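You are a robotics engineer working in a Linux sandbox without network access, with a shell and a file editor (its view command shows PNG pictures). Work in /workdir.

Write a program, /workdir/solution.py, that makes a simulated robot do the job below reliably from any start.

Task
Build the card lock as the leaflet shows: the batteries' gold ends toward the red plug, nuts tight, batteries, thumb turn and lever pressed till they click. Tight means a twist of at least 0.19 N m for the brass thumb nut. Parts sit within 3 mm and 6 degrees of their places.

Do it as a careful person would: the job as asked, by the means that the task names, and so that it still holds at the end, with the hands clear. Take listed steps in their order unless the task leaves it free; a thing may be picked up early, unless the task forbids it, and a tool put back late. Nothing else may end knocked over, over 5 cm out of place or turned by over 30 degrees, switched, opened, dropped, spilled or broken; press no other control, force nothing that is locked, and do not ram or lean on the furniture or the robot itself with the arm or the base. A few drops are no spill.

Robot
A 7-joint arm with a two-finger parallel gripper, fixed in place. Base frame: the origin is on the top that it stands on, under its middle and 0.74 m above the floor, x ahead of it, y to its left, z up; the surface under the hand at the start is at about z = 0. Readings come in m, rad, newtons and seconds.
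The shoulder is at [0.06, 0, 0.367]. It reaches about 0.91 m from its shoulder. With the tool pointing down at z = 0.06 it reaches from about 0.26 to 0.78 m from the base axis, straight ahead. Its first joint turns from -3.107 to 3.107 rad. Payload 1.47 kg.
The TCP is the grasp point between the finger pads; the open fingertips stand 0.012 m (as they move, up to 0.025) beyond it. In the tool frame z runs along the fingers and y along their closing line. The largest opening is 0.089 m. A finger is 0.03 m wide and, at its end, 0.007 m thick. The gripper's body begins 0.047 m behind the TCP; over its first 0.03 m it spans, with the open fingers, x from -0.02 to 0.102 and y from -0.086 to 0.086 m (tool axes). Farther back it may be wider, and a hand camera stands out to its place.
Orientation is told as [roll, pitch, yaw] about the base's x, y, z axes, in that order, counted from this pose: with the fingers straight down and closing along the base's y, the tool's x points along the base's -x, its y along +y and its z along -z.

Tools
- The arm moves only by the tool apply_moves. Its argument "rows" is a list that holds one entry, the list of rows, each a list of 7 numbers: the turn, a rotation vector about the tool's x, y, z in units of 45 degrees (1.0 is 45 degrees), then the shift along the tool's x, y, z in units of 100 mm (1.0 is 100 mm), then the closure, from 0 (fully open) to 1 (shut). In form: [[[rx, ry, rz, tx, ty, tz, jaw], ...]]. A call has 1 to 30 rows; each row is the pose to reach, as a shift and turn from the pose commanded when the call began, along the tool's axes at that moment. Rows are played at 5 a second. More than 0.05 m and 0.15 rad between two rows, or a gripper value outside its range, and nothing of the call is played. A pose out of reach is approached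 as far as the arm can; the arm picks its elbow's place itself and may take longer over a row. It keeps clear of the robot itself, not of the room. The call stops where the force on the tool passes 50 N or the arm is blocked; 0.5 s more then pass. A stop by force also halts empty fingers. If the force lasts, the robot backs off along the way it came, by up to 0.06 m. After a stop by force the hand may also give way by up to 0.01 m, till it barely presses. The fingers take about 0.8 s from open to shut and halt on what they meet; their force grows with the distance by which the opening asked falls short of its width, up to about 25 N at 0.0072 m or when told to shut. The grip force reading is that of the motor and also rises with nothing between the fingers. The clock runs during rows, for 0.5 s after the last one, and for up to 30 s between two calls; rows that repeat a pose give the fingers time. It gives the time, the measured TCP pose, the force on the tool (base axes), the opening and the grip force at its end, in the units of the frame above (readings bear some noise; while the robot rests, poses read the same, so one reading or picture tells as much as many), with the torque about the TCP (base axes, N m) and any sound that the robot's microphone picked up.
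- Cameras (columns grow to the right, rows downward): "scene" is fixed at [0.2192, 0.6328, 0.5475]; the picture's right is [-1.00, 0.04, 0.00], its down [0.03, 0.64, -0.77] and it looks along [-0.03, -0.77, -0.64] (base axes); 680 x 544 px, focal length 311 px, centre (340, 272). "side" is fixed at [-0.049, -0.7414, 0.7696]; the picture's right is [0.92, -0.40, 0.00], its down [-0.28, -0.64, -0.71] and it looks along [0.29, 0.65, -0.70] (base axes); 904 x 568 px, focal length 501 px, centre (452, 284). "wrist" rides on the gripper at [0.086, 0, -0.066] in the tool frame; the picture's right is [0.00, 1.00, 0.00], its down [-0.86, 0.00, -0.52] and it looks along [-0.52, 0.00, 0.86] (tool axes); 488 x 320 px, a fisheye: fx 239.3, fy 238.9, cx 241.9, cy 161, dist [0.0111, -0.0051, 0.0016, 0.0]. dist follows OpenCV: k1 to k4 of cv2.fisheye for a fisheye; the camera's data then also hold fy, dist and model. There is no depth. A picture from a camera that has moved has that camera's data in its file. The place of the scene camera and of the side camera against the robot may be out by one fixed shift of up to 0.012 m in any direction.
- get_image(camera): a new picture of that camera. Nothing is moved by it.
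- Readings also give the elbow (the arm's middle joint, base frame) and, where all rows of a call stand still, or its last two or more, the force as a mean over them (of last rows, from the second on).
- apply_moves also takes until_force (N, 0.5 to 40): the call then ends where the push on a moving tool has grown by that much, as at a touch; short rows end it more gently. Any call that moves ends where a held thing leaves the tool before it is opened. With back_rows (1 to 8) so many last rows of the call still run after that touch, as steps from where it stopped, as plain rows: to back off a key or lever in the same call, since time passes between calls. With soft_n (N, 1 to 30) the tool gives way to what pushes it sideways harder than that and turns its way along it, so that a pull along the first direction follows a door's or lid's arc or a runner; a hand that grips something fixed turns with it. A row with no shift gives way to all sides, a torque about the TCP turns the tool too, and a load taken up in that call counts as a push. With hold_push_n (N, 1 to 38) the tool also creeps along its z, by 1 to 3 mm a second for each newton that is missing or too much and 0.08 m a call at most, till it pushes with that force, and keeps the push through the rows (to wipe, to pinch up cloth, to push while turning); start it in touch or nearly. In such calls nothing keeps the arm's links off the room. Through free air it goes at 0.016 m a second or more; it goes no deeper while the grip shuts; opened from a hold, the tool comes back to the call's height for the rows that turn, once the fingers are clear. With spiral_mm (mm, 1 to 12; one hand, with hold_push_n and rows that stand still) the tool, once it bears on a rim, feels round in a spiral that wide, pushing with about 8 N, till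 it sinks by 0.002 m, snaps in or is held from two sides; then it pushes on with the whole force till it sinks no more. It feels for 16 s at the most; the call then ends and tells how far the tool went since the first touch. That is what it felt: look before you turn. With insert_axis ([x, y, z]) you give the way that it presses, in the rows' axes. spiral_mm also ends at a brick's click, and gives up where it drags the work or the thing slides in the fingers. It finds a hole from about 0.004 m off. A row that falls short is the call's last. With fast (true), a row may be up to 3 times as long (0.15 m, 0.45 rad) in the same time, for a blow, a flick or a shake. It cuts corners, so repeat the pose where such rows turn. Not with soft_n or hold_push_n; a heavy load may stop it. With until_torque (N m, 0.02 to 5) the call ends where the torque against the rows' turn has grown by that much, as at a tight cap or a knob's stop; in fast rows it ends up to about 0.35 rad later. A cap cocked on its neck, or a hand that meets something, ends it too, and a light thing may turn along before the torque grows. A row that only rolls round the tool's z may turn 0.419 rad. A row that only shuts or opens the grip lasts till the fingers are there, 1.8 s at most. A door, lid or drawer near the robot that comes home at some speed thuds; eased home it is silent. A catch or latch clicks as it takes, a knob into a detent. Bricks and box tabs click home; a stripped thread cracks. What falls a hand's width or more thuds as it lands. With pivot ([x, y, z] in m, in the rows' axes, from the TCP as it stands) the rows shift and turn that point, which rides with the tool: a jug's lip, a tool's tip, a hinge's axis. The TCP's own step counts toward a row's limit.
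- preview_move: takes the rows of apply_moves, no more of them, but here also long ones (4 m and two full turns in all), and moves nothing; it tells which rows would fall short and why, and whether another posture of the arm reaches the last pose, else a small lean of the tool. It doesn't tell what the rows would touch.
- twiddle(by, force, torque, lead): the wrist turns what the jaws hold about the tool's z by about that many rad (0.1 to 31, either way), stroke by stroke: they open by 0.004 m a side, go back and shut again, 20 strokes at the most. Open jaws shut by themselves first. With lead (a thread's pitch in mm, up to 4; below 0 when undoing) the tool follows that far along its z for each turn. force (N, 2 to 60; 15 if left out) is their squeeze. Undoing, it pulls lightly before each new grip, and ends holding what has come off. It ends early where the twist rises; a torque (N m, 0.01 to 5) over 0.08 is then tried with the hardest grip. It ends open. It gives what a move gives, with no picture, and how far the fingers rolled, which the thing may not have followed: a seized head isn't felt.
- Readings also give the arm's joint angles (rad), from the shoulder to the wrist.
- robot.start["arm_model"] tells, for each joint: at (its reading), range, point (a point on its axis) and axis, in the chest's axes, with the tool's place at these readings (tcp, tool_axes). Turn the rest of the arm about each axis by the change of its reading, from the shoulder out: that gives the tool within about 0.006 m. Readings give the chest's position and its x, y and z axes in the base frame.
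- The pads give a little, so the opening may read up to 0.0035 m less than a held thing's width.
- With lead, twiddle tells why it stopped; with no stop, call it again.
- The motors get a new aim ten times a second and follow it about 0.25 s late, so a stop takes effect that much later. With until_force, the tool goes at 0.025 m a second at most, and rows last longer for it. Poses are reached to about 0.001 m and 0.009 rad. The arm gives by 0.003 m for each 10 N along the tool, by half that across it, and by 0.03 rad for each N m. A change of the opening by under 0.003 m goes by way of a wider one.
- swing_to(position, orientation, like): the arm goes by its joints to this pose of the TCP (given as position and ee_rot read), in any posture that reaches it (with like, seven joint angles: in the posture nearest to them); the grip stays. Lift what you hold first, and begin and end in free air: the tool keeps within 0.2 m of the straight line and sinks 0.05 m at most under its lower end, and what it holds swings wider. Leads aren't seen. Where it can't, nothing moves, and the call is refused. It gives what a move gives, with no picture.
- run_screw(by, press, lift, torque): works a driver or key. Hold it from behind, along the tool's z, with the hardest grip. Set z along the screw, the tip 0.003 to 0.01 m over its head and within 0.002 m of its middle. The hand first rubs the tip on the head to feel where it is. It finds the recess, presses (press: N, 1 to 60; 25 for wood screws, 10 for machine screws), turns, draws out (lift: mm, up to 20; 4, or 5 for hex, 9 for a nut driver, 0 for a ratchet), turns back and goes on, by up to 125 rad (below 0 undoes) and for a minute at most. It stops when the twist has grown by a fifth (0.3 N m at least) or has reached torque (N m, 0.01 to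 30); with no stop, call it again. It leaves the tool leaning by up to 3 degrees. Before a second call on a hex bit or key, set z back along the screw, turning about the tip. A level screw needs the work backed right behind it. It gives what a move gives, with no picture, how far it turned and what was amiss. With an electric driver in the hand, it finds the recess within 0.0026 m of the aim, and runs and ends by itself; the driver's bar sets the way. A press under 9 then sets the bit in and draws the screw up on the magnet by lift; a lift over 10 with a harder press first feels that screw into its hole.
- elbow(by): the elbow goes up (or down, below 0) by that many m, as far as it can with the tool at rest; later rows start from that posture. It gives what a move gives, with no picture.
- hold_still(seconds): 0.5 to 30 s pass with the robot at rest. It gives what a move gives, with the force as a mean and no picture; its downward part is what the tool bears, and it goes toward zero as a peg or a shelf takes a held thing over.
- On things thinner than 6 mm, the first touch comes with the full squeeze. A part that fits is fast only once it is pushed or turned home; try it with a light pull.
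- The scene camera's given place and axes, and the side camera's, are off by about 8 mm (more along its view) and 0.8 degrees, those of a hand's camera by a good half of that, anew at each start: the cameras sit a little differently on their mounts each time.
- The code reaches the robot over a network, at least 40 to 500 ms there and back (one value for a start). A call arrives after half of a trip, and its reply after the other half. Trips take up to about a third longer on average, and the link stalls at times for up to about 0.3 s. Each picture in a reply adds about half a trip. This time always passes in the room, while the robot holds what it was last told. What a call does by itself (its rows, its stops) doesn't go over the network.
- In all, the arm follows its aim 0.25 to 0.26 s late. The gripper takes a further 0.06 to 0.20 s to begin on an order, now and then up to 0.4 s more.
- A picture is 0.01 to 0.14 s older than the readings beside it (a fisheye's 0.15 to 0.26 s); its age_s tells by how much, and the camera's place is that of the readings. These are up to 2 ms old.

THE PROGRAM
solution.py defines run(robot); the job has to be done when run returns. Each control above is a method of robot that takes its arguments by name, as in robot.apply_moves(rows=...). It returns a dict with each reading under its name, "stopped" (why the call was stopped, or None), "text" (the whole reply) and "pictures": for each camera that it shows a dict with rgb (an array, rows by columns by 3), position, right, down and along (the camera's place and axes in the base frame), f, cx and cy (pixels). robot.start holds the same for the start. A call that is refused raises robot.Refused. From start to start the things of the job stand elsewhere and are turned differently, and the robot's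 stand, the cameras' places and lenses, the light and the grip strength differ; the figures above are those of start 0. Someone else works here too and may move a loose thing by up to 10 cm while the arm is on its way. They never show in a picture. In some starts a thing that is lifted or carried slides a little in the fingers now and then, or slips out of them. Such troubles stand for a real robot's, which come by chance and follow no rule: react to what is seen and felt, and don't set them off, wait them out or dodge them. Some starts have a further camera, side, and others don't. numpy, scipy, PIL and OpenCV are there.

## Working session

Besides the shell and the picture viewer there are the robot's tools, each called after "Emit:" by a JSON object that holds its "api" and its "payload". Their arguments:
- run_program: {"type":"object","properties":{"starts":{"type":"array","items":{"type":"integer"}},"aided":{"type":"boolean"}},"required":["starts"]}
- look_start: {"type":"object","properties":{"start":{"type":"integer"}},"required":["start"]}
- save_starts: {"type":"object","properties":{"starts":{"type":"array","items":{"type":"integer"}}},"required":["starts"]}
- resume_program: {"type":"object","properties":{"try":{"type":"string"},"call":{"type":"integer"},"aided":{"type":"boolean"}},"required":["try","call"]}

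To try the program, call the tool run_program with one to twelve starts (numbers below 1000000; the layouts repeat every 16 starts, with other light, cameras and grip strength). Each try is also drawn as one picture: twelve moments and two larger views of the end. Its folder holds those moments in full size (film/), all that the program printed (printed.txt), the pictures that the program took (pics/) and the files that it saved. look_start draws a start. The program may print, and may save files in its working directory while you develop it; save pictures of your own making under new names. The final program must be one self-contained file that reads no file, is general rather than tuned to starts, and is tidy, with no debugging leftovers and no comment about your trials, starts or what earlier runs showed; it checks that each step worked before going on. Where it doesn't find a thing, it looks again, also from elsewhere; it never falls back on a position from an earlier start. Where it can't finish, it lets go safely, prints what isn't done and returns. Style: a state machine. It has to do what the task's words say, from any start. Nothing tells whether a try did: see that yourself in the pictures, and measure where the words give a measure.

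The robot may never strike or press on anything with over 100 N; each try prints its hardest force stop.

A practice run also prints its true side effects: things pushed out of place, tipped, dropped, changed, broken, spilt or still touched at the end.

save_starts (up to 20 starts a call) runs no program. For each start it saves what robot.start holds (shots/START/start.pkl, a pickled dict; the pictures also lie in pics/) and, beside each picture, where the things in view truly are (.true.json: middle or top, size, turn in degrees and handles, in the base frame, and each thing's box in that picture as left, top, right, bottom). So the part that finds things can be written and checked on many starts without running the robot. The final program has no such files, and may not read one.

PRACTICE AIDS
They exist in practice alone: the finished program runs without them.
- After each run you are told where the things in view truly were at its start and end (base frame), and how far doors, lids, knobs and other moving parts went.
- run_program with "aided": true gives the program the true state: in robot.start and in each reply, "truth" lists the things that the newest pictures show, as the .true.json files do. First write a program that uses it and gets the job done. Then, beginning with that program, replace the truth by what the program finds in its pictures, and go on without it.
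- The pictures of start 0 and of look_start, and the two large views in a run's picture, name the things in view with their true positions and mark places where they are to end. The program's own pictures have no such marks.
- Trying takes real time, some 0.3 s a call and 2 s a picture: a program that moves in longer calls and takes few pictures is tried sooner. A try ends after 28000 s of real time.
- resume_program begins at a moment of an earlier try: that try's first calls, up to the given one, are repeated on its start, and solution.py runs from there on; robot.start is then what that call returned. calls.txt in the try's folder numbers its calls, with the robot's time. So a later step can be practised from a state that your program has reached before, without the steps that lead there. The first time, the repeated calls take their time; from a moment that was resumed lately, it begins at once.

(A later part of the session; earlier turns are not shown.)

View /workdir/v/scenes.png

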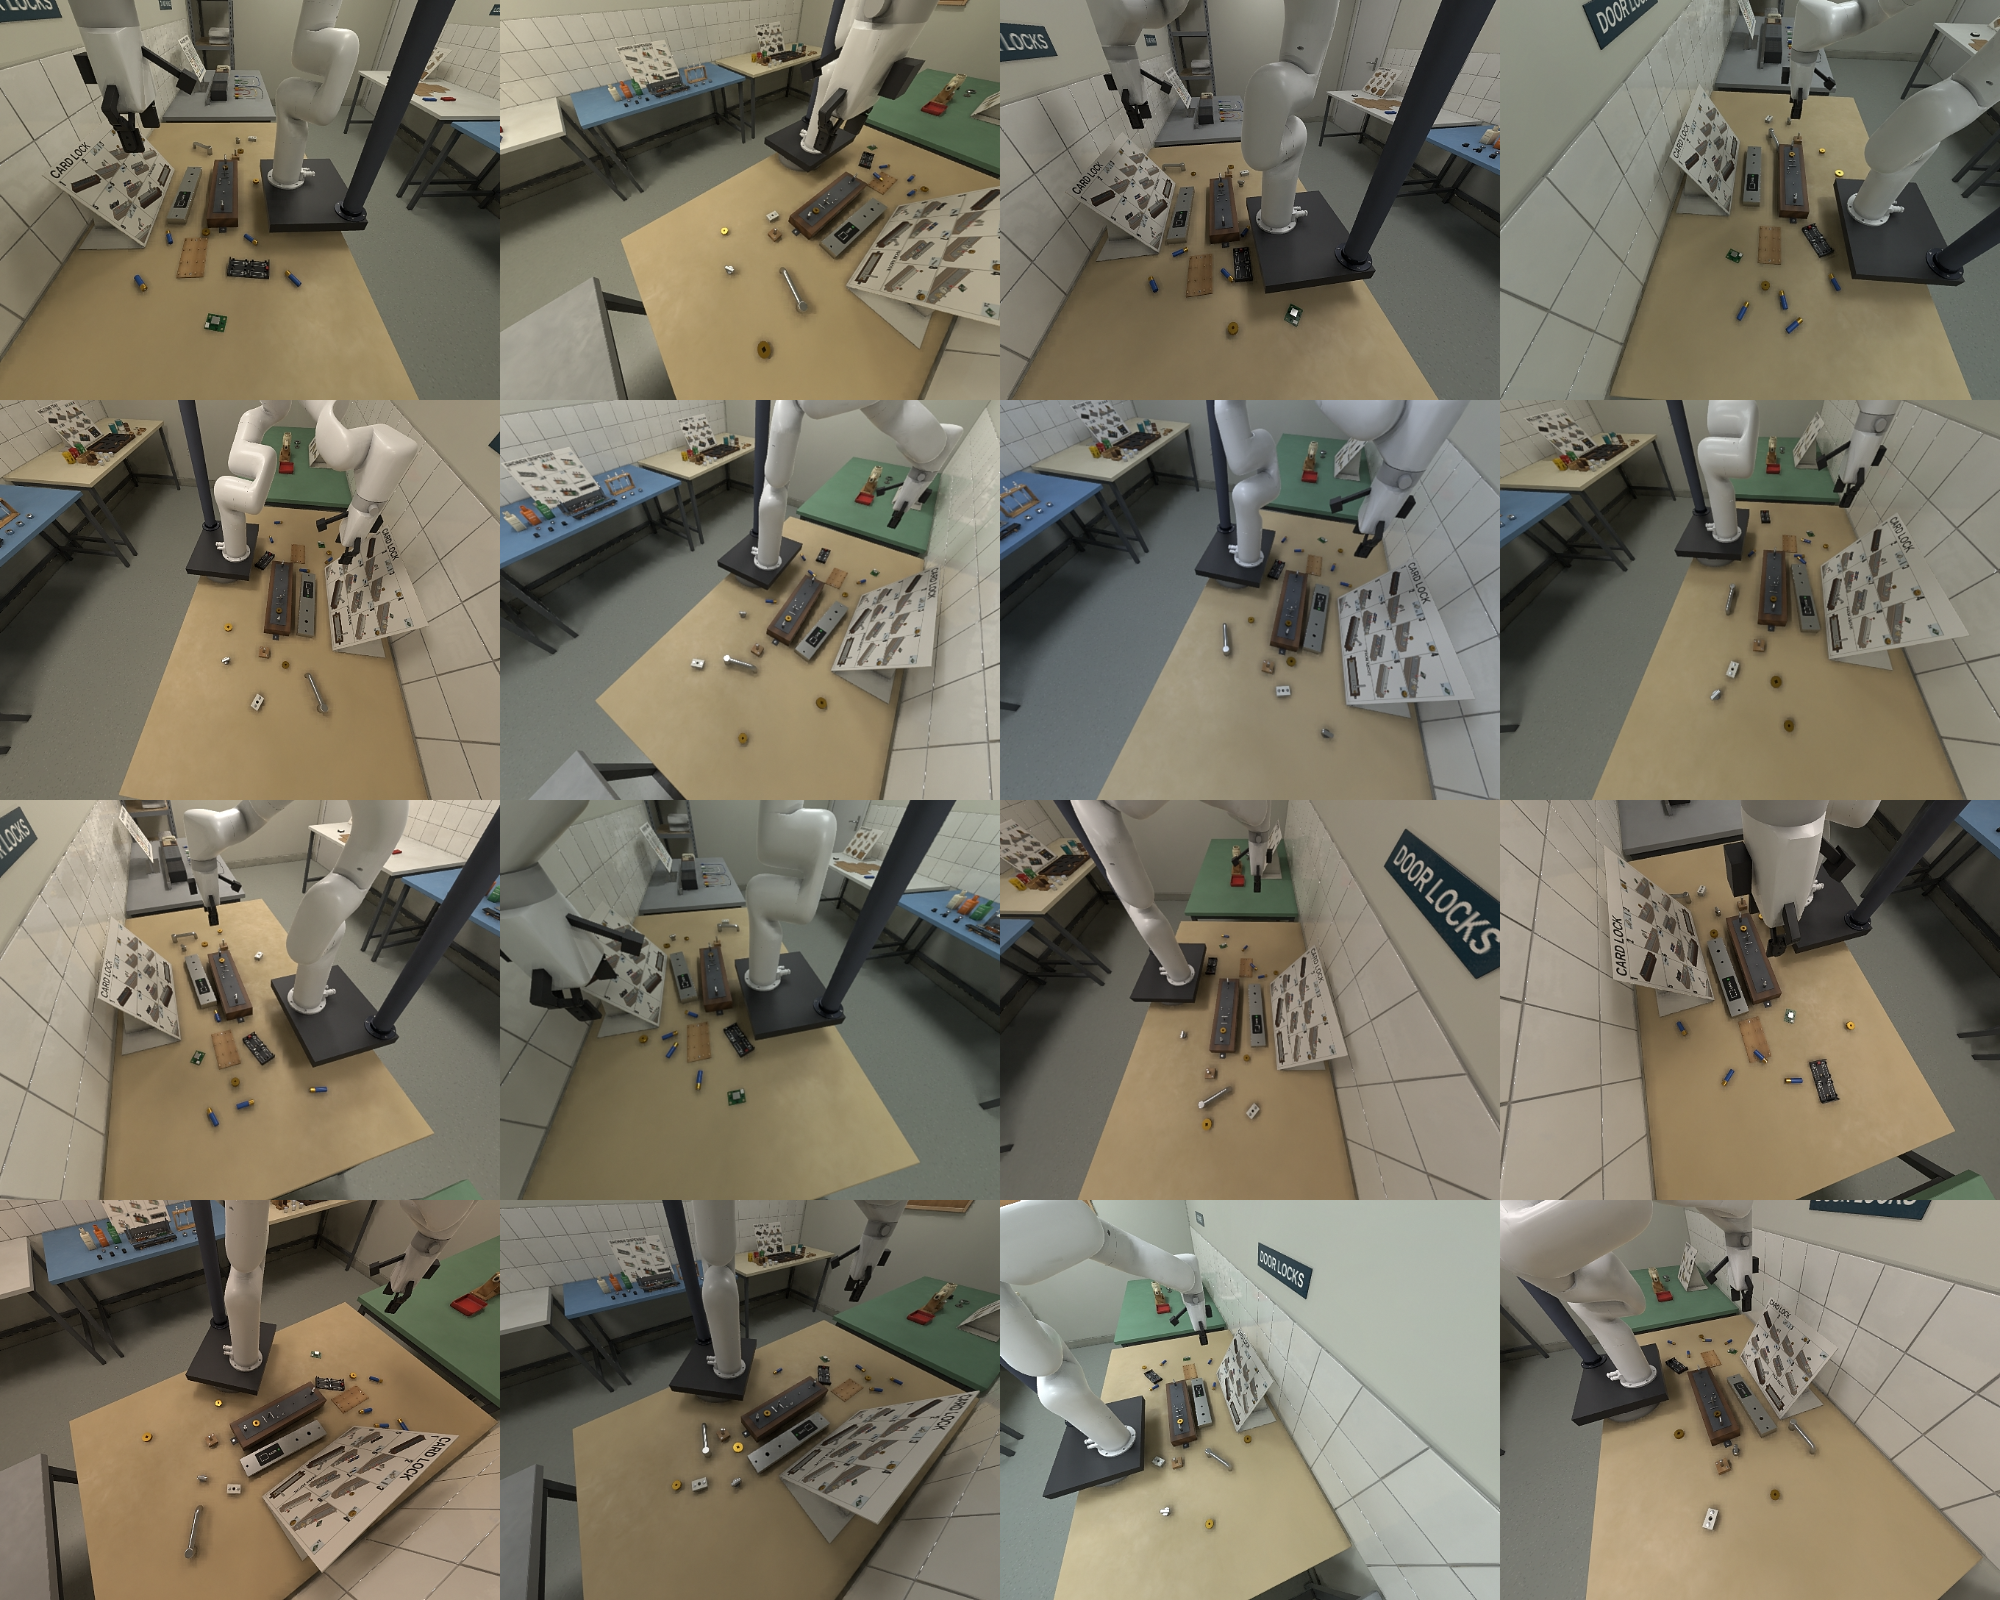

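View /workdir/v/sides.png

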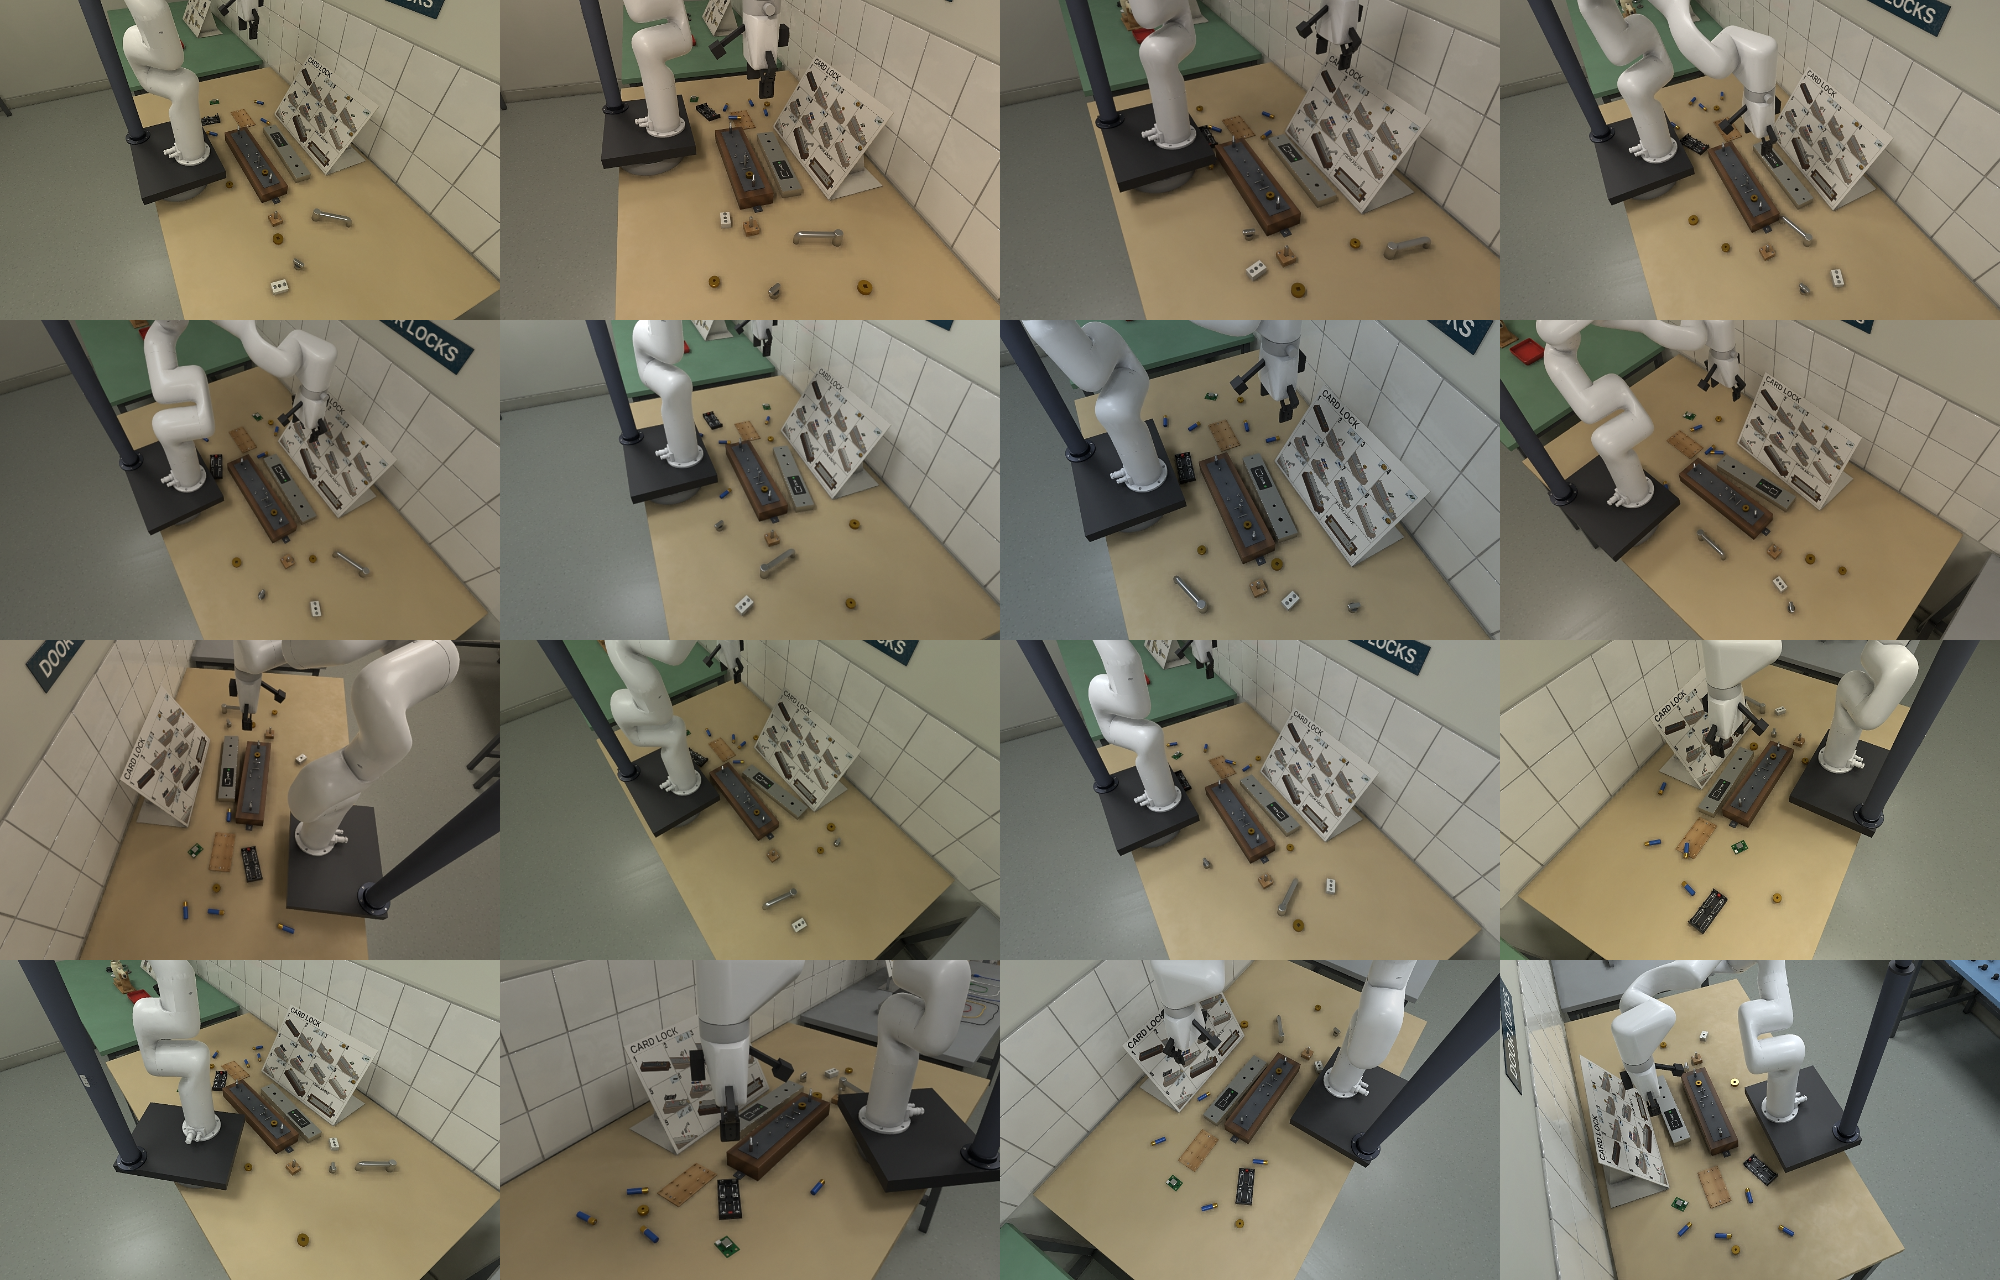

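View /workdir/v/wrists.png

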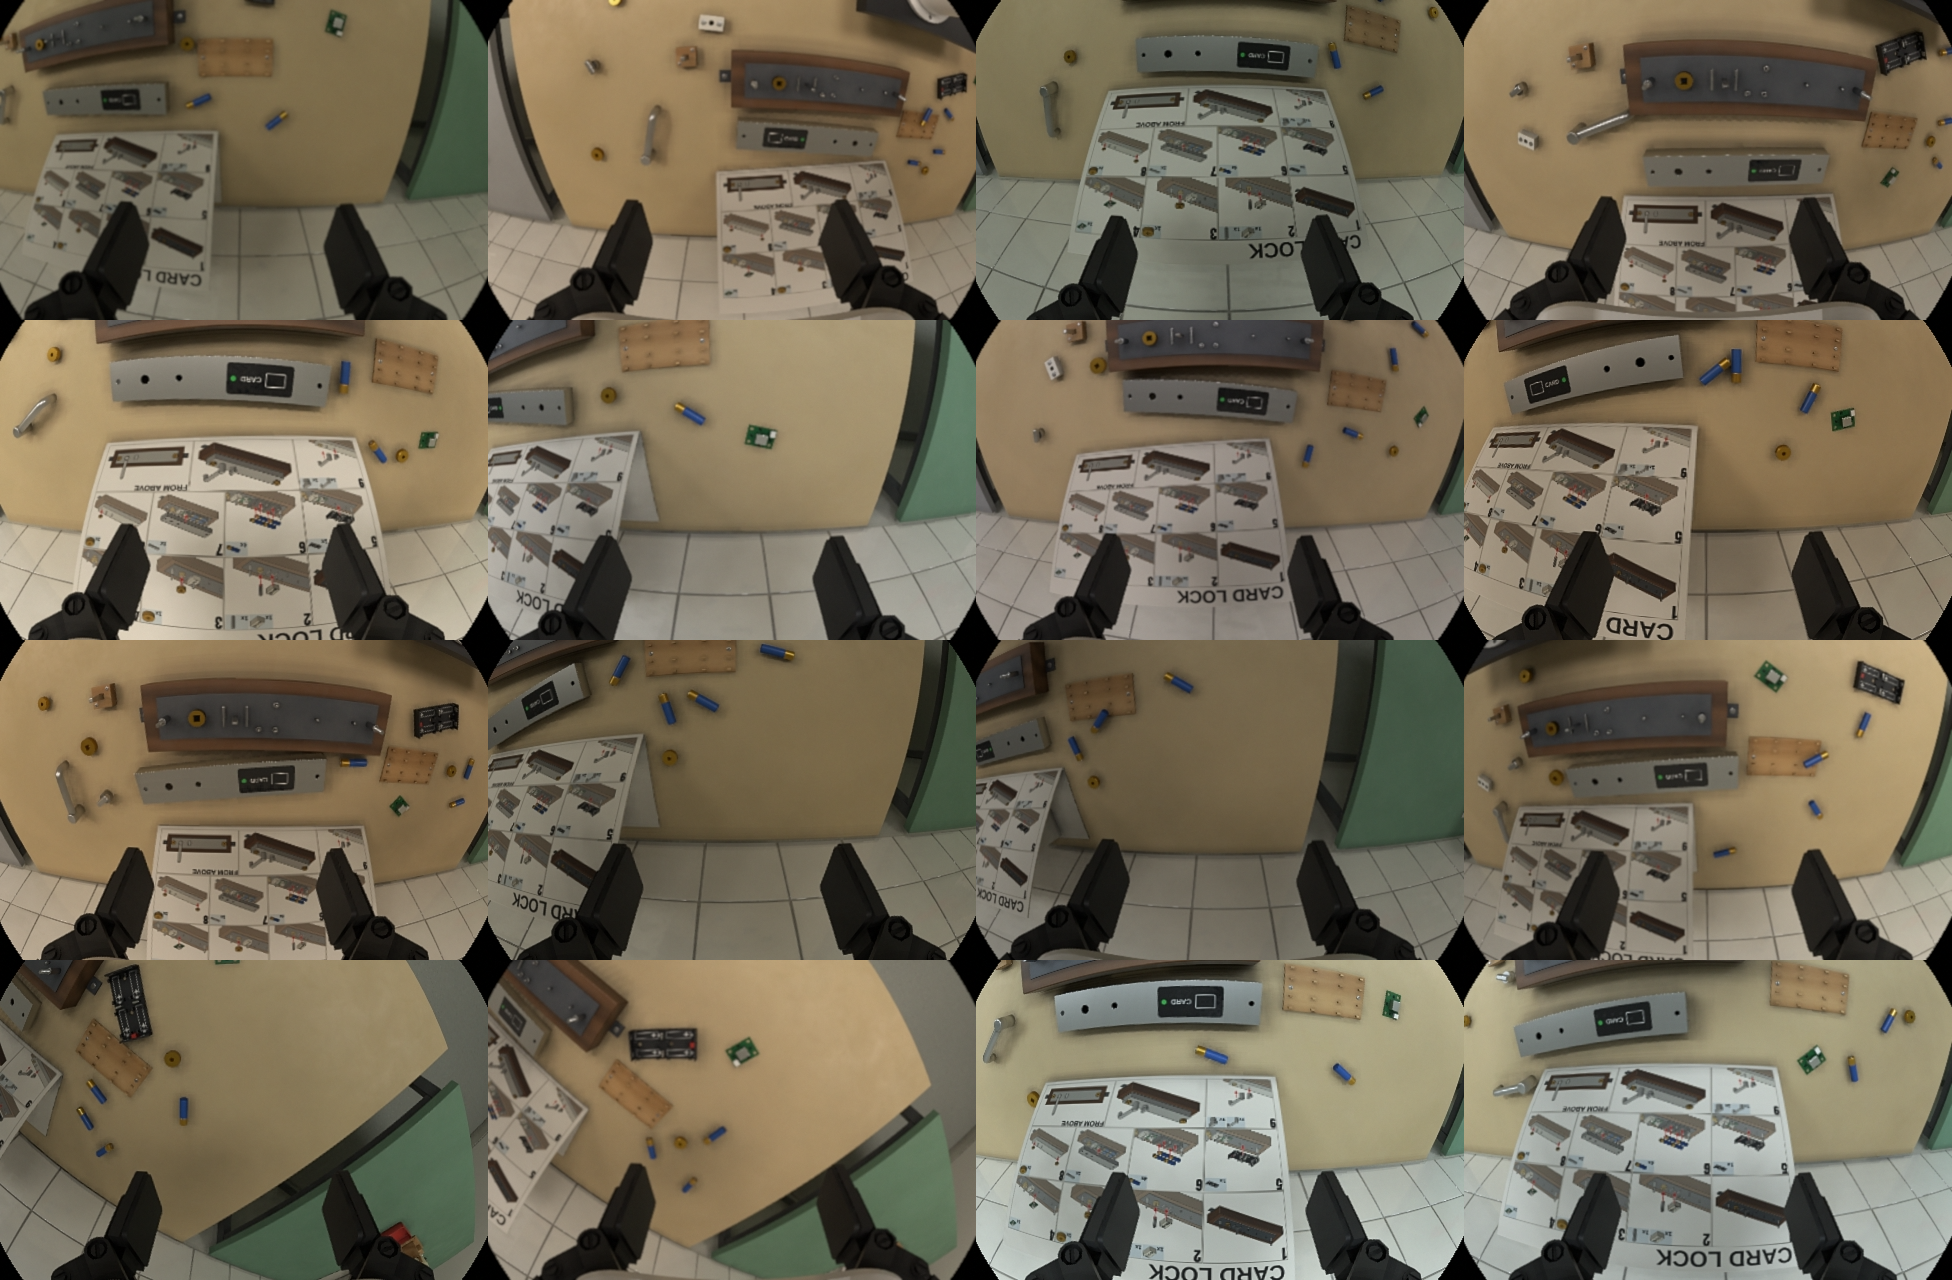

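```bash
cd /workdir; python3 -c "
import json,numpy as np
for s in range(16):
    T={}
    for c in ['scene','side','wrist']:
        for t in json.load(open(f'shots/{s}/pics/000_{c}.true.json'))['things']:
            T[(t['name'],tuple(t['centre']))]=t
    print('--',s)
    for k,t in sorted(T.items()):
        c=t['centre']; print('   %-16s %s yaw %5.0f tilt %s r=%.3f az=%.0f'%(t['name'],c,t['yaw'],t['tilt'],np.hypot(c[0]-0.06,c[1]),np.degrees(np.arctan2(c[1],c[0]-0.06))), {a:b for a,b in t.items() if a not in ('name','centre','yaw','tilt','box','size','foot_top_z')} or '')
"
```

```text
-- 0
   battery holder   [0.198, 0.288, 0.009] yaw   173 tilt 0 r=0.319 az=64 
   blue battery     [0.084, 0.323, 0.007] yaw   -54 tilt 0 r=0.324 az=86 
   blue battery     [0.187, 0.188, 0.007] yaw   134 tilt 0 r=0.227 az=56 
   blue battery     [0.44, 0.17, 0.007] yaw   -67 tilt 0 r=0.416 az=24 
   blue battery     [0.479, 0.322, 0.007] yaw   132 tilt 0 r=0.528 az=38 
   brass cam        [0.211, -0.373, 0.006] yaw     2 tilt 0 r=0.402 az=-68 
   brass thumb nut  [0.152, -0.114, 0.007] yaw   -12 tilt 0 r=0.146 az=-51 
   brass thumb nut  [0.328, 0.155, 0.007] yaw    45 tilt 0 r=0.310 az=30 
   leaflet          [0.598, -0.005, 0.133] yaw   -90 tilt 0 r=0.538 az=-1 
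   lever handle     [0.4, -0.387, 0.02] yaw  -128 tilt 0 r=0.515 az=-49 
   lock cover       [0.419, -0.046, 0.014] yaw   -93 tilt 0 r=0.362 az=-7 
   motor unit       [0.146, -0.501, 0.009] yaw   -99 tilt 0 r=0.508 az=-80 
   reader board     [0.28, 0.424, 0.007] yaw    78 tilt 0 r=0.478 az=63 
   square spindle   [0.236, -0.31, 0.027] yaw   -90 tilt 0 r=0.356 az=-60 
   thumb turn       [0.224, -0.471, 0.014] yaw  -150 tilt 0 r=0.499 az=-71 
-- 1
   battery holder   [0.234, 0.226, 0.009] yaw   -71 tilt 0 r=0.285 az=52 
   blue battery     [0.313, 0.246, 0.007] yaw    64 tilt 0 r=0.353 az=44 
   blue battery     [0.329, 0.148, 0.011] yaw   -17 tilt 0 r=0.307 az=29 
   blue battery     [0.426, 0.259, 0.007] yaw    89 tilt 0 r=0.448 az=35 
   blue battery     [0.463, 0.169, 0.007] yaw    83 tilt 0 r=0.437 az=23 
   brass cam        [0.44, -0.645, 0.006] yaw   -97 tilt 0 r=0.749 az=-59 
   brass thumb nut  [0.111, -0.541, 0.007] yaw  -128 tilt 0 r=0.543 az=-85 
   brass thumb nut  [0.488, 0.226, 0.007] yaw     9 tilt 0 r=0.484 az=28 
   leaflet          [0.567, -0.146, 0.133] yaw   -86 tilt 0 r=0.528 az=-16 
   lever handle     [0.391, -0.493, 0.02] yaw    73 tilt 0 r=0.594 az=-56 
   lock cover       [0.396, -0.162, 0.014] yaw    87 tilt 0 r=0.373 az=-26 
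   motor unit       [0.176, -0.364, 0.009] yaw    -8 tilt 0 r=0.382 az=-72 
   reader board     [0.198, 0.358, 0.007] yaw   165 tilt 0 r=0.384 az=69 
   square spindle   [0.236, -0.41, 0.027] yaw   -90 tilt 0 r=0.446 az=-67 
   thumb turn       [0.235, -0.603, 0.014] yaw   -63 tilt 0 r=0.628 az=-74 
-- 2
   battery holder   [0.179, 0.079, 0.009] yaw   -92 tilt 0 r=0.143 az=34 
   blue battery     [0.151, -0.058, 0.007] yaw  -126 tilt 0 r=0.108 az=-33 
   blue battery     [0.226, 0.112, 0.007] yaw   125 tilt 125 r=0.200 az=34 
   blue battery     [0.372, 0.003, 0.007] yaw  -157 tilt 0 r=0.312 az=1 
   blue battery     [0.436, 0.107, 0.007] yaw   -61 tilt 0 r=0.391 az=16 
   brass cam        [0.168, -0.547, 0.006] yaw   172 tilt 0 r=0.558 az=-79 
   brass thumb nut  [0.222, 0.257, 0.007] yaw   -37 tilt 0 r=0.304 az=58 
   brass thumb nut  [0.363, -0.5, 0.007] yaw  -143 tilt 0 r=0.585 az=-59 
   leaflet          [0.538, -0.215, 0.133] yaw   -90 tilt 0 r=0.524 az=-24 
   lever handle     [0.47, -0.57, 0.02] yaw  -100 tilt 0 r=0.702 az=-54 
   lock cover       [0.383, -0.198, 0.014] yaw   -92 tilt 0 r=0.379 az=-32 
   motor unit       [0.104, -0.462, 0.009] yaw   103 tilt 0 r=0.464 az=-85 
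   reader board     [0.069, 0.245, 0.007] yaw   142 tilt 0 r=0.245 az=88 
   square spindle   [0.186, -0.46, 0.027] yaw   -90 tilt 0 r=0.477 az=-75 
   thumb turn       [0.133, -0.361, 0.014] yaw    74 tilt 0 r=0.368 az=-79 
-- 3
   battery holder   [0.201, 0.065, 0.009] yaw   -63 tilt 0 r=0.155 az=25 
   blue battery     [0.166, 0.203, 0.007] yaw   -68 tilt 0 r=0.229 az=62 
   blue battery     [0.288, 0.326, 0.007] yaw  -140 tilt 0 r=0.398 az=55 
   blue battery     [0.316, 0.264, 0.007] yaw   -76 tilt 0 r=0.368 az=46 
   blue battery     [0.425, 0.3, 0.007] yaw  -115 tilt 0 r=0.472 az=39 
   brass cam        [0.078, -0.255, 0.006] yaw  -167 tilt 0 r=0.256 az=-86 
   brass thumb nut  [0.132, -0.39, 0.007] yaw   144 tilt 0 r=0.397 az=-80 
   brass thumb nut  [0.367, 0.229, 0.007] yaw    53 tilt 0 r=0.383 az=37 
   leaflet          [0.597, -0.222, 0.133] yaw   -89 tilt 0 r=0.581 az=-22 
   lever handle     [0.346, -0.439, 0.02] yaw    17 tilt 0 r=0.524 az=-57 
   lock cover       [0.429, -0.218, 0.014] yaw   -89 tilt 0 r=0.429 az=-31 
   motor unit       [0.373, -0.617, 0.009] yaw   157 tilt 0 r=0.692 az=-63 
   reader board     [0.466, 0.139, 0.007] yaw  -113 tilt 0 r=0.429 az=19 
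   square spindle   [0.236, -0.46, 0.027] yaw   -90 tilt 0 r=0.493 az=-69 
   thumb turn       [0.272, -0.601, 0.014] yaw  -159 tilt 0 r=0.637 az=-71 
-- 4
   battery holder   [0.19, 0.06, 0.009] yaw    64 tilt 0 r=0.143 az=25 
   blue battery     [0.207, 0.225, 0.007] yaw   110 tilt 0 r=0.269 az=57 
   blue battery     [0.238, 0.381, 0.007] yaw    14 tilt 0 r=0.421 az=65 
   blue battery     [0.39, 0.021, 0.007] yaw     1 tilt 0 r=0.331 az=4 
   blue battery     [0.509, 0.105, 0.007] yaw  -132 tilt 0 r=0.461 az=13 
   brass cam        [0.083, -0.329, 0.006] yaw   -32 tilt 0 r=0.330 az=-86 
   brass thumb nut  [0.318, -0.444, 0.007] yaw    51 tilt 0 r=0.514 az=-60 
   brass thumb nut  [0.514, 0.162, 0.007] yaw   -91 tilt 0 r=0.482 az=20 
   leaflet          [0.584, -0.154, 0.133] yaw   -89 tilt 0 r=0.546 az=-16 
   lever handle     [0.416, -0.519, 0.02] yaw    24 tilt 0 r=0.629 az=-56 
   lock cover       [0.395, -0.167, 0.014] yaw   -93 tilt 0 r=0.374 az=-26 
   motor unit       [0.232, -0.577, 0.009] yaw   -25 tilt 0 r=0.602 az=-73 
   reader board     [0.482, 0.227, 0.007] yaw  -174 tilt 0 r=0.479 az=28 
   square spindle   [0.236, -0.41, 0.027] yaw   -90 tilt 0 r=0.446 az=-67 
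   thumb turn       [0.104, -0.462, 0.014] yaw   -60 tilt 0 r=0.464 az=-85 
-- 5
   battery holder   [0.238, 0.31, 0.009] yaw    96 tilt 0 r=0.357 az=60 
   blue battery     [0.151, 0.237, 0.007] yaw   137 tilt 0 r=0.254 az=69 
   blue battery     [0.162, -0.129, 0.007] yaw    29 tilt 0 r=0.164 az=-52 
   blue battery     [0.243, 0.144, 0.007] yaw   -22 tilt 0 r=0.233 az=38 
   blue battery     [0.465, 0.225, 0.007] yaw  -124 tilt 0 r=0.463 az=29 
   brass cam        [0.504, -0.398, 0.006] yaw    23 tilt 0 r=0.596 az=-42 
   brass thumb nut  [0.348, -0.615, 0.007] yaw   -97 tilt 0 r=0.679 az=-65 
   brass thumb nut  [0.425, 0.096, 0.007] yaw   128 tilt 0 r=0.377 az=15 
   leaflet          [0.587, -0.069, 0.133] yaw   -90 tilt 0 r=0.531 az=-7 
   lever handle     [0.219, -0.444, 0.02] yaw   -74 tilt 0 r=0.472 az=-70 
   lock cover       [0.407, -0.137, 0.014] yaw    81 tilt 0 r=0.373 az=-22 
   motor unit       [0.088, -0.524, 0.009] yaw   -66 tilt 0 r=0.525 az=-87 
   reader board     [0.507, 0.335, 0.007] yaw   168 tilt 0 r=0.559 az=37 
   square spindle   [0.236, -0.36, 0.027] yaw   -90 tilt 0 r=0.401 az=-64 
   thumb turn       [0.099, -0.261, 0.014] yaw   -66 tilt 0 r=0.264 az=-82 
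-- 6
   battery holder   [0.183, 0.053, 0.009] yaw    81 tilt 0 r=0.134 az=23 
   blue battery     [0.183, 0.288, 0.007] yaw    74 tilt 0 r=0.313 az=67 
   blue battery     [0.272, 0.218, 0.007] yaw    20 tilt 0 r=0.304 az=46 
   blue battery     [0.446, 0.144, 0.007] yaw    76 tilt 0 r=0.412 az=20 
   blue battery     [0.505, 0.046, 0.007] yaw    -5 tilt 0 r=0.447 az=6 
   brass cam        [0.312, -0.37, 0.006] yaw   -63 tilt 0 r=0.448 az=-56 
   brass thumb nut  [0.135, -0.246, 0.007] yaw  -100 tilt 0 r=0.257 az=-73 
   brass thumb nut  [0.479, 0.275, 0.007] yaw   113 tilt 0 r=0.501 az=33 
   leaflet          [0.578, -0.245, 0.133] yaw   -86 tilt 0 r=0.573 az=-25 
   lever handle     [0.065, -0.35, 0.02] yaw    22 tilt 0 r=0.350 az=-89 
   lock cover       [0.386, -0.16, 0.014] yaw   -94 tilt 0 r=0.363 az=-26 
   motor unit       [0.298, -0.474, 0.009] yaw   107 tilt 0 r=0.530 az=-63 
   reader board     [0.385, 0.348, 0.007] yaw    52 tilt 0 r=0.476 az=47 
   square spindle   [0.236, -0.41, 0.027] yaw   -90 tilt 0 r=0.446 az=-67 
   thumb turn       [0.437, -0.555, 0.014] yaw  -101 tilt 0 r=0.671 az=-56 
-- 7
   battery holder   [0.221, 0.315, 0.009] yaw    97 tilt 0 r=0.354 az=63 
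   blue battery     [0.172, -0.006, 0.007] yaw    58 tilt 0 r=0.112 az=-3 
   blue battery     [0.399, -0.006, 0.007] yaw     1 tilt 145 r=0.339 az=-1 
   blue battery     [0.407, -0.036, 0.007] yaw   130 tilt 0 r=0.349 az=-6 
   blue battery     [0.44, 0.112, 0.007] yaw   158 tilt 0 r=0.396 az=16 
   brass cam        [0.294, -0.563, 0.006] yaw    25 tilt 0 r=0.610 az=-67 
   brass thumb nut  [0.329, -0.665, 0.007] yaw    18 tilt 0 r=0.717 az=-68 
   brass thumb nut  [0.533, 0.077, 0.007] yaw    61 tilt 0 r=0.479 az=9 
   leaflet          [0.572, -0.278, 0.133] yaw   -94 tilt 0 r=0.583 az=-29 
   lever handle     [0.115, -0.292, 0.02] yaw   178 tilt 0 r=0.297 az=-79 
   lock cover       [0.397, -0.238, 0.014] yaw    95 tilt 0 r=0.413 az=-35 
   motor unit       [0.162, -0.543, 0.009] yaw   -13 tilt 0 r=0.552 az=-79 
   reader board     [0.471, 0.183, 0.007] yaw  -163 tilt 0 r=0.450 az=24 
   square spindle   [0.236, -0.46, 0.027] yaw   -90 tilt 0 r=0.493 az=-69 
   thumb turn       [0.127, -0.615, 0.014] yaw   137 tilt 0 r=0.619 az=-84 
-- 8
   battery holder   [0.253, 0.074, 0.009] yaw   -72 tilt 0 r=0.207 az=21 
   blue battery     [0.13, 0.258, 0.007] yaw   -13 tilt 0 r=0.267 az=75 
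   blue battery     [0.343, 0.235, 0.007] yaw  -180 tilt 0 r=0.368 az=40 
   blue battery     [0.355, -0.098, 0.007] yaw   -86 tilt 0 r=0.311 az=-18 
   blue battery     [0.438, 0.241, 0.007] yaw   -74 tilt 0 r=0.448 az=33 
   brass cam        [0.32, -0.563, 0.006] yaw   -78 tilt 0 r=0.620 az=-65 
   brass thumb nut  [0.225, -0.65, 0.007] yaw  -106 tilt 0 r=0.671 az=-76 
   brass thumb nut  [0.354, 0.166, 0.007] yaw   -47 tilt 0 r=0.338 az=29 
   leaflet          [0.589, -0.245, 0.133] yaw   -90 tilt 0 r=0.583 az=-25 
   lever handle     [0.407, -0.636, 0.02] yaw    89 tilt 0 r=0.725 az=-61 
   lock cover       [0.385, -0.311, 0.014] yaw   -85 tilt 0 r=0.450 az=-44 
   motor unit       [0.098, -0.387, 0.009] yaw   136 tilt 0 r=0.389 az=-84 
   reader board     [0.449, 0.047, 0.007] yaw   145 tilt 0 r=0.392 az=7 
   square spindle   [0.236, -0.51, 0.027] yaw   -90 tilt 0 r=0.540 az=-71 
   thumb turn       [0.423, -0.551, 0.014] yaw    34 tilt 0 r=0.660 az=-57 
-- 9
   battery holder   [0.179, 0.166, 0.009] yaw   110 tilt 0 r=0.204 az=54 
   blue battery     [0.308, 0.268, 0.007] yaw    79 tilt 0 r=0.365 az=47 
   blue battery     [0.326, 0.029, 0.007] yaw   -35 tilt 0 r=0.268 az=6 
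   blue battery     [0.385, 0.159, 0.007] yaw  -121 tilt 0 r=0.362 az=26 
   blue battery     [0.394, 0.103, 0.007] yaw  -165 tilt 0 r=0.350 az=17 
   brass cam        [0.442, -0.449, 0.006] yaw    93 tilt 0 r=0.590 az=-50 
   brass thumb nut  [0.342, -0.496, 0.007] yaw  -135 tilt 0 r=0.571 az=-60 
   brass thumb nut  [0.476, 0.101, 0.007] yaw  -169 tilt 0 r=0.428 az=14 
   leaflet          [0.53, -0.15, 0.133] yaw   -90 tilt 0 r=0.493 az=-18 
   lever handle     [0.107, -0.546, 0.02] yaw    78 tilt 0 r=0.548 az=-85 
   lock cover       [0.358, -0.189, 0.014] yaw   -79 tilt 0 r=0.353 az=-32 
   motor unit       [0.112, -0.643, 0.009] yaw    83 tilt 0 r=0.645 az=-85 
   reader board     [0.215, 0.331, 0.007] yaw   -92 tilt 0 r=0.365 az=65 
   square spindle   [0.186, -0.41, 0.027] yaw   -90 tilt 0 r=0.429 az=-73 
   thumb turn       [0.412, -0.511, 0.014] yaw   -73 tilt 0 r=0.621 az=-55 
-- 10
   battery holder   [0.163, 0.142, 0.009] yaw   -90 tilt 0 r=0.175 az=54 
   blue battery     [0.215, 0.391, 0.007] yaw   166 tilt 0 r=0.421 az=68 
   blue battery     [0.343, 0.285, 0.007] yaw  -123 tilt 0 r=0.402 az=45 
   blue battery     [0.399, 0.138, 0.01] yaw   -44 tilt 24 r=0.366 az=22 
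   blue battery     [0.447, 0.074, 0.007] yaw    15 tilt 0 r=0.394 az=11 
   brass cam        [0.247, -0.572, 0.006] yaw    95 tilt 0 r=0.602 az=-72 
   brass thumb nut  [0.376, -0.349, 0.007] yaw   -45 tilt 0 r=0.471 az=-48 
   brass thumb nut  [0.519, 0.1, 0.007] yaw  -104 tilt 0 r=0.470 az=12 
   lever handle     [0.27, -0.488, 0.02] yaw   -60 tilt 0 r=0.531 az=-67 
   lock cover       [0.413, -0.147, 0.014] yaw    94 tilt 0 r=0.382 az=-23 
   motor unit       [0.404, -0.529, 0.009] yaw   -42 tilt 0 r=0.631 az=-57 
   reader board     [0.21, 0.309, 0.007] yaw   114 tilt 0 r=0.343 az=64 
   square spindle   [0.236, -0.41, 0.027] yaw   -90 tilt 0 r=0.446 az=-67 
   thumb turn       [0.096, -0.261, 0.014] yaw     2 tilt 0 r=0.263 az=-82 
-- 11
   battery holder   [0.194, 0.618, 0.009] yaw   -96 tilt 0 r=0.632 az=78 
   blue battery     [0.281, 0.593, 0.007] yaw   -16 tilt 0 r=0.633 az=70 
   blue battery     [0.354, 0.499, 0.011] yaw   121 tilt 0 r=0.579 az=59 
   blue battery     [0.467, 0.526, 0.007] yaw    40 tilt 0 r=0.665 az=52 
   blue battery     [0.574, 0.34, 0.007] yaw   108 tilt 0 r=0.616 az=33 
   brass cam        [0.386, -0.004, 0.006] yaw  -147 tilt 0 r=0.326 az=-1 
   brass thumb nut  [0.04, 0.494, 0.007] yaw    -4 tilt 0 r=0.494 az=92 
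   brass thumb nut  [0.175, -0.027, 0.007] yaw   -66 tilt 0 r=0.118 az=-13 
   leaflet          [0.548, 0.066, 0.133] yaw   -89 tilt 0 r=0.492 az=8 
   lever handle     [0.502, -0.218, 0.02] yaw  -101 tilt 0 r=0.493 az=-26 
   lock cover       [0.384, 0.197, 0.014] yaw   -87 tilt 0 r=0.379 az=31 
   motor unit       [0.384, -0.242, 0.009] yaw   -32 tilt 0 r=0.404 az=-37 
   reader board     [0.216, 0.403, 0.007] yaw   147 tilt 0 r=0.432 az=69 
   square spindle   [0.236, -0.11, 0.027] yaw   -90 tilt 0 r=0.208 az=-32 
   thumb turn       [0.345, -0.1, 0.014] yaw    18 tilt 0 r=0.302 az=-19 
-- 12
   battery holder   [0.407, 0.037, 0.009] yaw     7 tilt 0 r=0.349 az=6 
   blue battery     [0.547, -0.055, 0.007] yaw  -152 tilt 0 r=0.490 az=-6 
   blue battery     [0.593, 0.107, 0.007] yaw    -8 tilt 0 r=0.544 az=11 
   blue battery     [0.603, -0.103, 0.007] yaw  -164 tilt 0 r=0.553 az=-11 
   blue battery     [0.68, -0.081, 0.007] yaw   119 tilt 0 r=0.625 az=-7 
   brass cam        [-0.211, -0.364, 0.006] yaw   -88 tilt 0 r=0.454 az=-127 
   brass thumb nut  [-0.006, -0.169, 0.007] yaw  -115 tilt 0 r=0.181 az=-111 
   brass thumb nut  [0.498, 0.1, 0.007] yaw   135 tilt 0 r=0.449 az=13 
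   lever handle     [0.067, -0.578, 0.02] yaw    10 tilt 0 r=0.578 az=-89 
   lock cover       [0.272, -0.275, 0.014] yaw    42 tilt 0 r=0.347 az=-52 
   motor unit       [0.143, -0.446, 0.009] yaw   103 tilt 0 r=0.454 az=-79 
   reader board     [0.338, 0.185, 0.007] yaw   -89 tilt 0 r=0.334 az=34 
   square spindle   [0.018, -0.315, 0.027] yaw  -135 tilt 0 r=0.318 az=-98 
   thumb turn       [0.036, -0.443, 0.014] yaw   -84 tilt 0 r=0.444 az=-93 
-- 13
   battery holder   [0.469, 0.128, 0.009] yaw    88 tilt 0 r=0.429 az=17 
   blue battery     [0.255, 0.118, 0.007] yaw  -134 tilt 0 r=0.228 az=31 
   blue battery     [0.647, 0.207, 0.007] yaw   -50 tilt 0 r=0.622 az=19 
   blue battery     [0.68, 0.074, 0.007] yaw   179 tilt 0 r=0.624 az=7 
   blue battery     [0.785, 0.144, 0.007] yaw   144 tilt 0 r=0.739 az=11 
   brass cam        [0.15, -0.281, 0.006] yaw  -145 tilt 0 r=0.295 az=-72 
   brass thumb nut  [-0.003, -0.424, 0.007] yaw   -32 tilt 0 r=0.429 az=-98 
   brass thumb nut  [0.663, 0.139, 0.007] yaw   -35 tilt 0 r=0.619 az=13 
   lever handle     [0.035, -0.273, 0.02] yaw    24 tilt 0 r=0.274 az=-95 
   lock cover       [0.322, -0.227, 0.014] yaw  -138 tilt 0 r=0.347 az=-41 
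   motor unit       [0.063, -0.411, 0.009] yaw   117 tilt 0 r=0.411 az=-90 
   reader board     [0.486, 0.257, 0.007] yaw    31 tilt 0 r=0.498 az=31 
   square spindle   [0.089, -0.245, 0.027] yaw  -135 tilt 0 r=0.247 az=-83 
   thumb turn       [0.169, -0.389, 0.014] yaw   -47 tilt 0 r=0.404 az=-74 
-- 14
   battery holder   [0.154, 0.456, 0.009] yaw   -62 tilt 0 r=0.466 az=78 
   blue battery     [0.157, 0.361, 0.007] yaw  -153 tilt 0 r=0.374 az=75 
   blue battery     [0.212, 0.57, 0.007] yaw  -132 tilt 0 r=0.590 az=75 
   blue battery     [0.464, 0.266, 0.007] yaw  -112 tilt 0 r=0.484 az=33 
   blue battery     [0.489, 0.493, 0.007] yaw    57 tilt 0 r=0.654 az=49 
   brass cam        [0.529, -0.101, 0.006] yaw    48 tilt 0 r=0.480 az=-12 
   brass thumb nut  [0.106, 0.56, 0.007] yaw   -45 tilt 0 r=0.562 az=85 
   brass thumb nut  [0.314, -0.35, 0.007] yaw   169 tilt 0 r=0.432 az=-54 
   leaflet          [0.593, 0.157, 0.133] yaw   -91 tilt 0 r=0.556 az=16 
   lever handle     [0.391, -0.156, 0.02] yaw  -143 tilt 0 r=0.366 az=-25 
   lock cover       [0.378, 0.179, 0.014] yaw   -92 tilt 0 r=0.365 az=29 
   motor unit       [0.17, -0.082, 0.009] yaw  -134 tilt 0 r=0.137 az=-37 
   reader board     [0.354, 0.573, 0.007] yaw    87 tilt 0 r=0.644 az=63 
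   square spindle   [0.236, -0.11, 0.027] yaw   -90 tilt 0 r=0.208 az=-32 
   thumb turn       [0.187, -0.27, 0.014] yaw  -106 tilt 0 r=0.298 az=-65 
-- 15
   battery holder   [0.192, 0.144, 0.009] yaw   -67 tilt 0 r=0.195 az=47 
   blue battery     [0.201, 0.365, 0.007] yaw   -53 tilt 0 r=0.391 az=69 
   blue battery     [0.263, 0.215, 0.007] yaw   -97 tilt 0 r=0.296 az=47 
   blue battery     [0.384, 0.307, 0.007] yaw   155 tilt 0 r=0.446 az=43 
   blue battery     [0.486, 0.242, 0.007] yaw  -155 tilt 0 r=0.490 az=30 
   brass cam        [0.136, -0.241, 0.006] yaw   -29 tilt 0 r=0.253 az=-72 
   brass thumb nut  [0.34, -0.543, 0.007] yaw  -110 tilt 0 r=0.611 az=-63 
   brass thumb nut  [0.365, 0.362, 0.007] yaw   -44 tilt 0 r=0.473 az=50 
   leaflet          [0.583, -0.122, 0.133] yaw   -92 tilt 0 r=0.537 az=-13 
   lever handle     [0.507, -0.424, 0.02] yaw  -175 tilt 0 r=0.616 az=-43 
   lock cover       [0.41, -0.21, 0.014] yaw   -88 tilt 0 r=0.408 az=-31 
   motor unit       [0.166, -0.527, 0.009] yaw   -37 tilt 0 r=0.538 az=-79 
   reader board     [0.479, 0.156, 0.007] yaw  -138 tilt 0 r=0.447 az=20 
   square spindle   [0.236, -0.41, 0.027] yaw   -90 tilt 0 r=0.446 az=-67 
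   thumb turn       [0.29, -0.382, 0.014] yaw   155 tilt 0 r=0.446 az=-59 
```

Emit:
{"api": "look_start", "payload": {"start": 12}}

```text
time: 0.0
position: [0.4931, 0.2048, 0.2856]
ee_rot: [0.0, 0.0, 0.0]
ft_force: [-0.1, 0.0, 0.5]
wrist_torque: [-0.03, 0.06, -0.01]
grip_width: 0.0889
grip_force: 0.0
joint angles: [0.159, 0.079, 0.288, 2.077, -0.026, 0.991, -2.681]
elbow: [0.1296, 0.0274, 0.6534]
chest position: [-0.0001, 0.0001, 0.3672]
chest axes: [[1.0, 0.0002, 0.0], [-0.0002, 1.0, 0.0], [0.0, 0.0, 1.0]]
pictures: runs/002_start12/pics/000_scene.png, runs/002_start12/pics/000_wrist.png, runs/002_start12/pics/000_side.png
```

View /workdir/runs/002_start12/pics/000_scene.png

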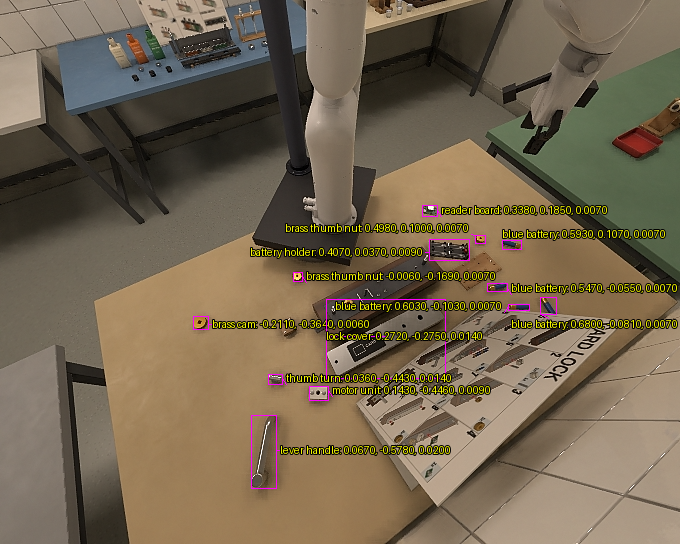

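View /workdir/runs/002_start12/pics/000_side.png

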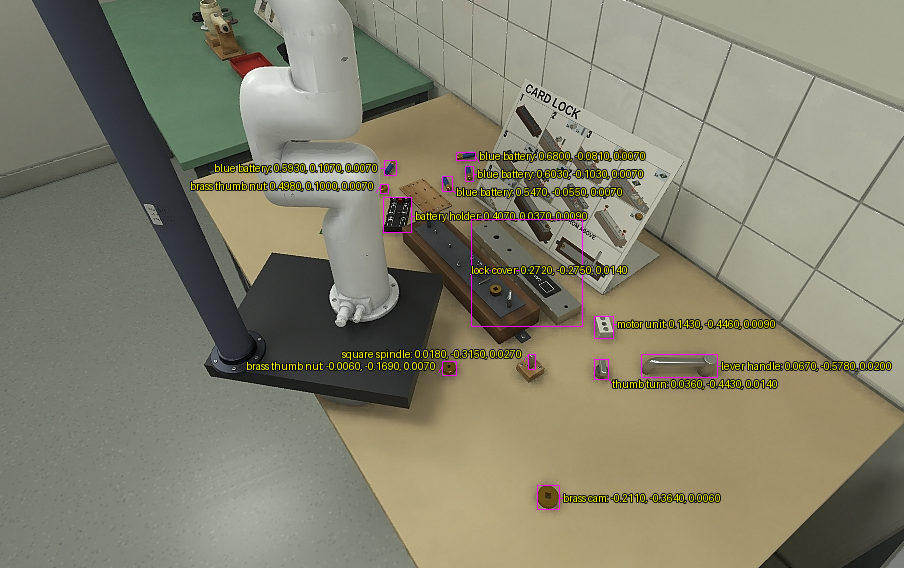

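```bash
cd /workdir; python3 -c "
import cv2
im=cv2.imread('shots/6/pics/000_side.png')
print(im.shape)
cv2.imwrite('v/a.png',cv2.resize(im,None,fx=2,fy=2,interpolation=cv2.INTER_CUBIC))
"
```

```text
(568, 904, 3)
```

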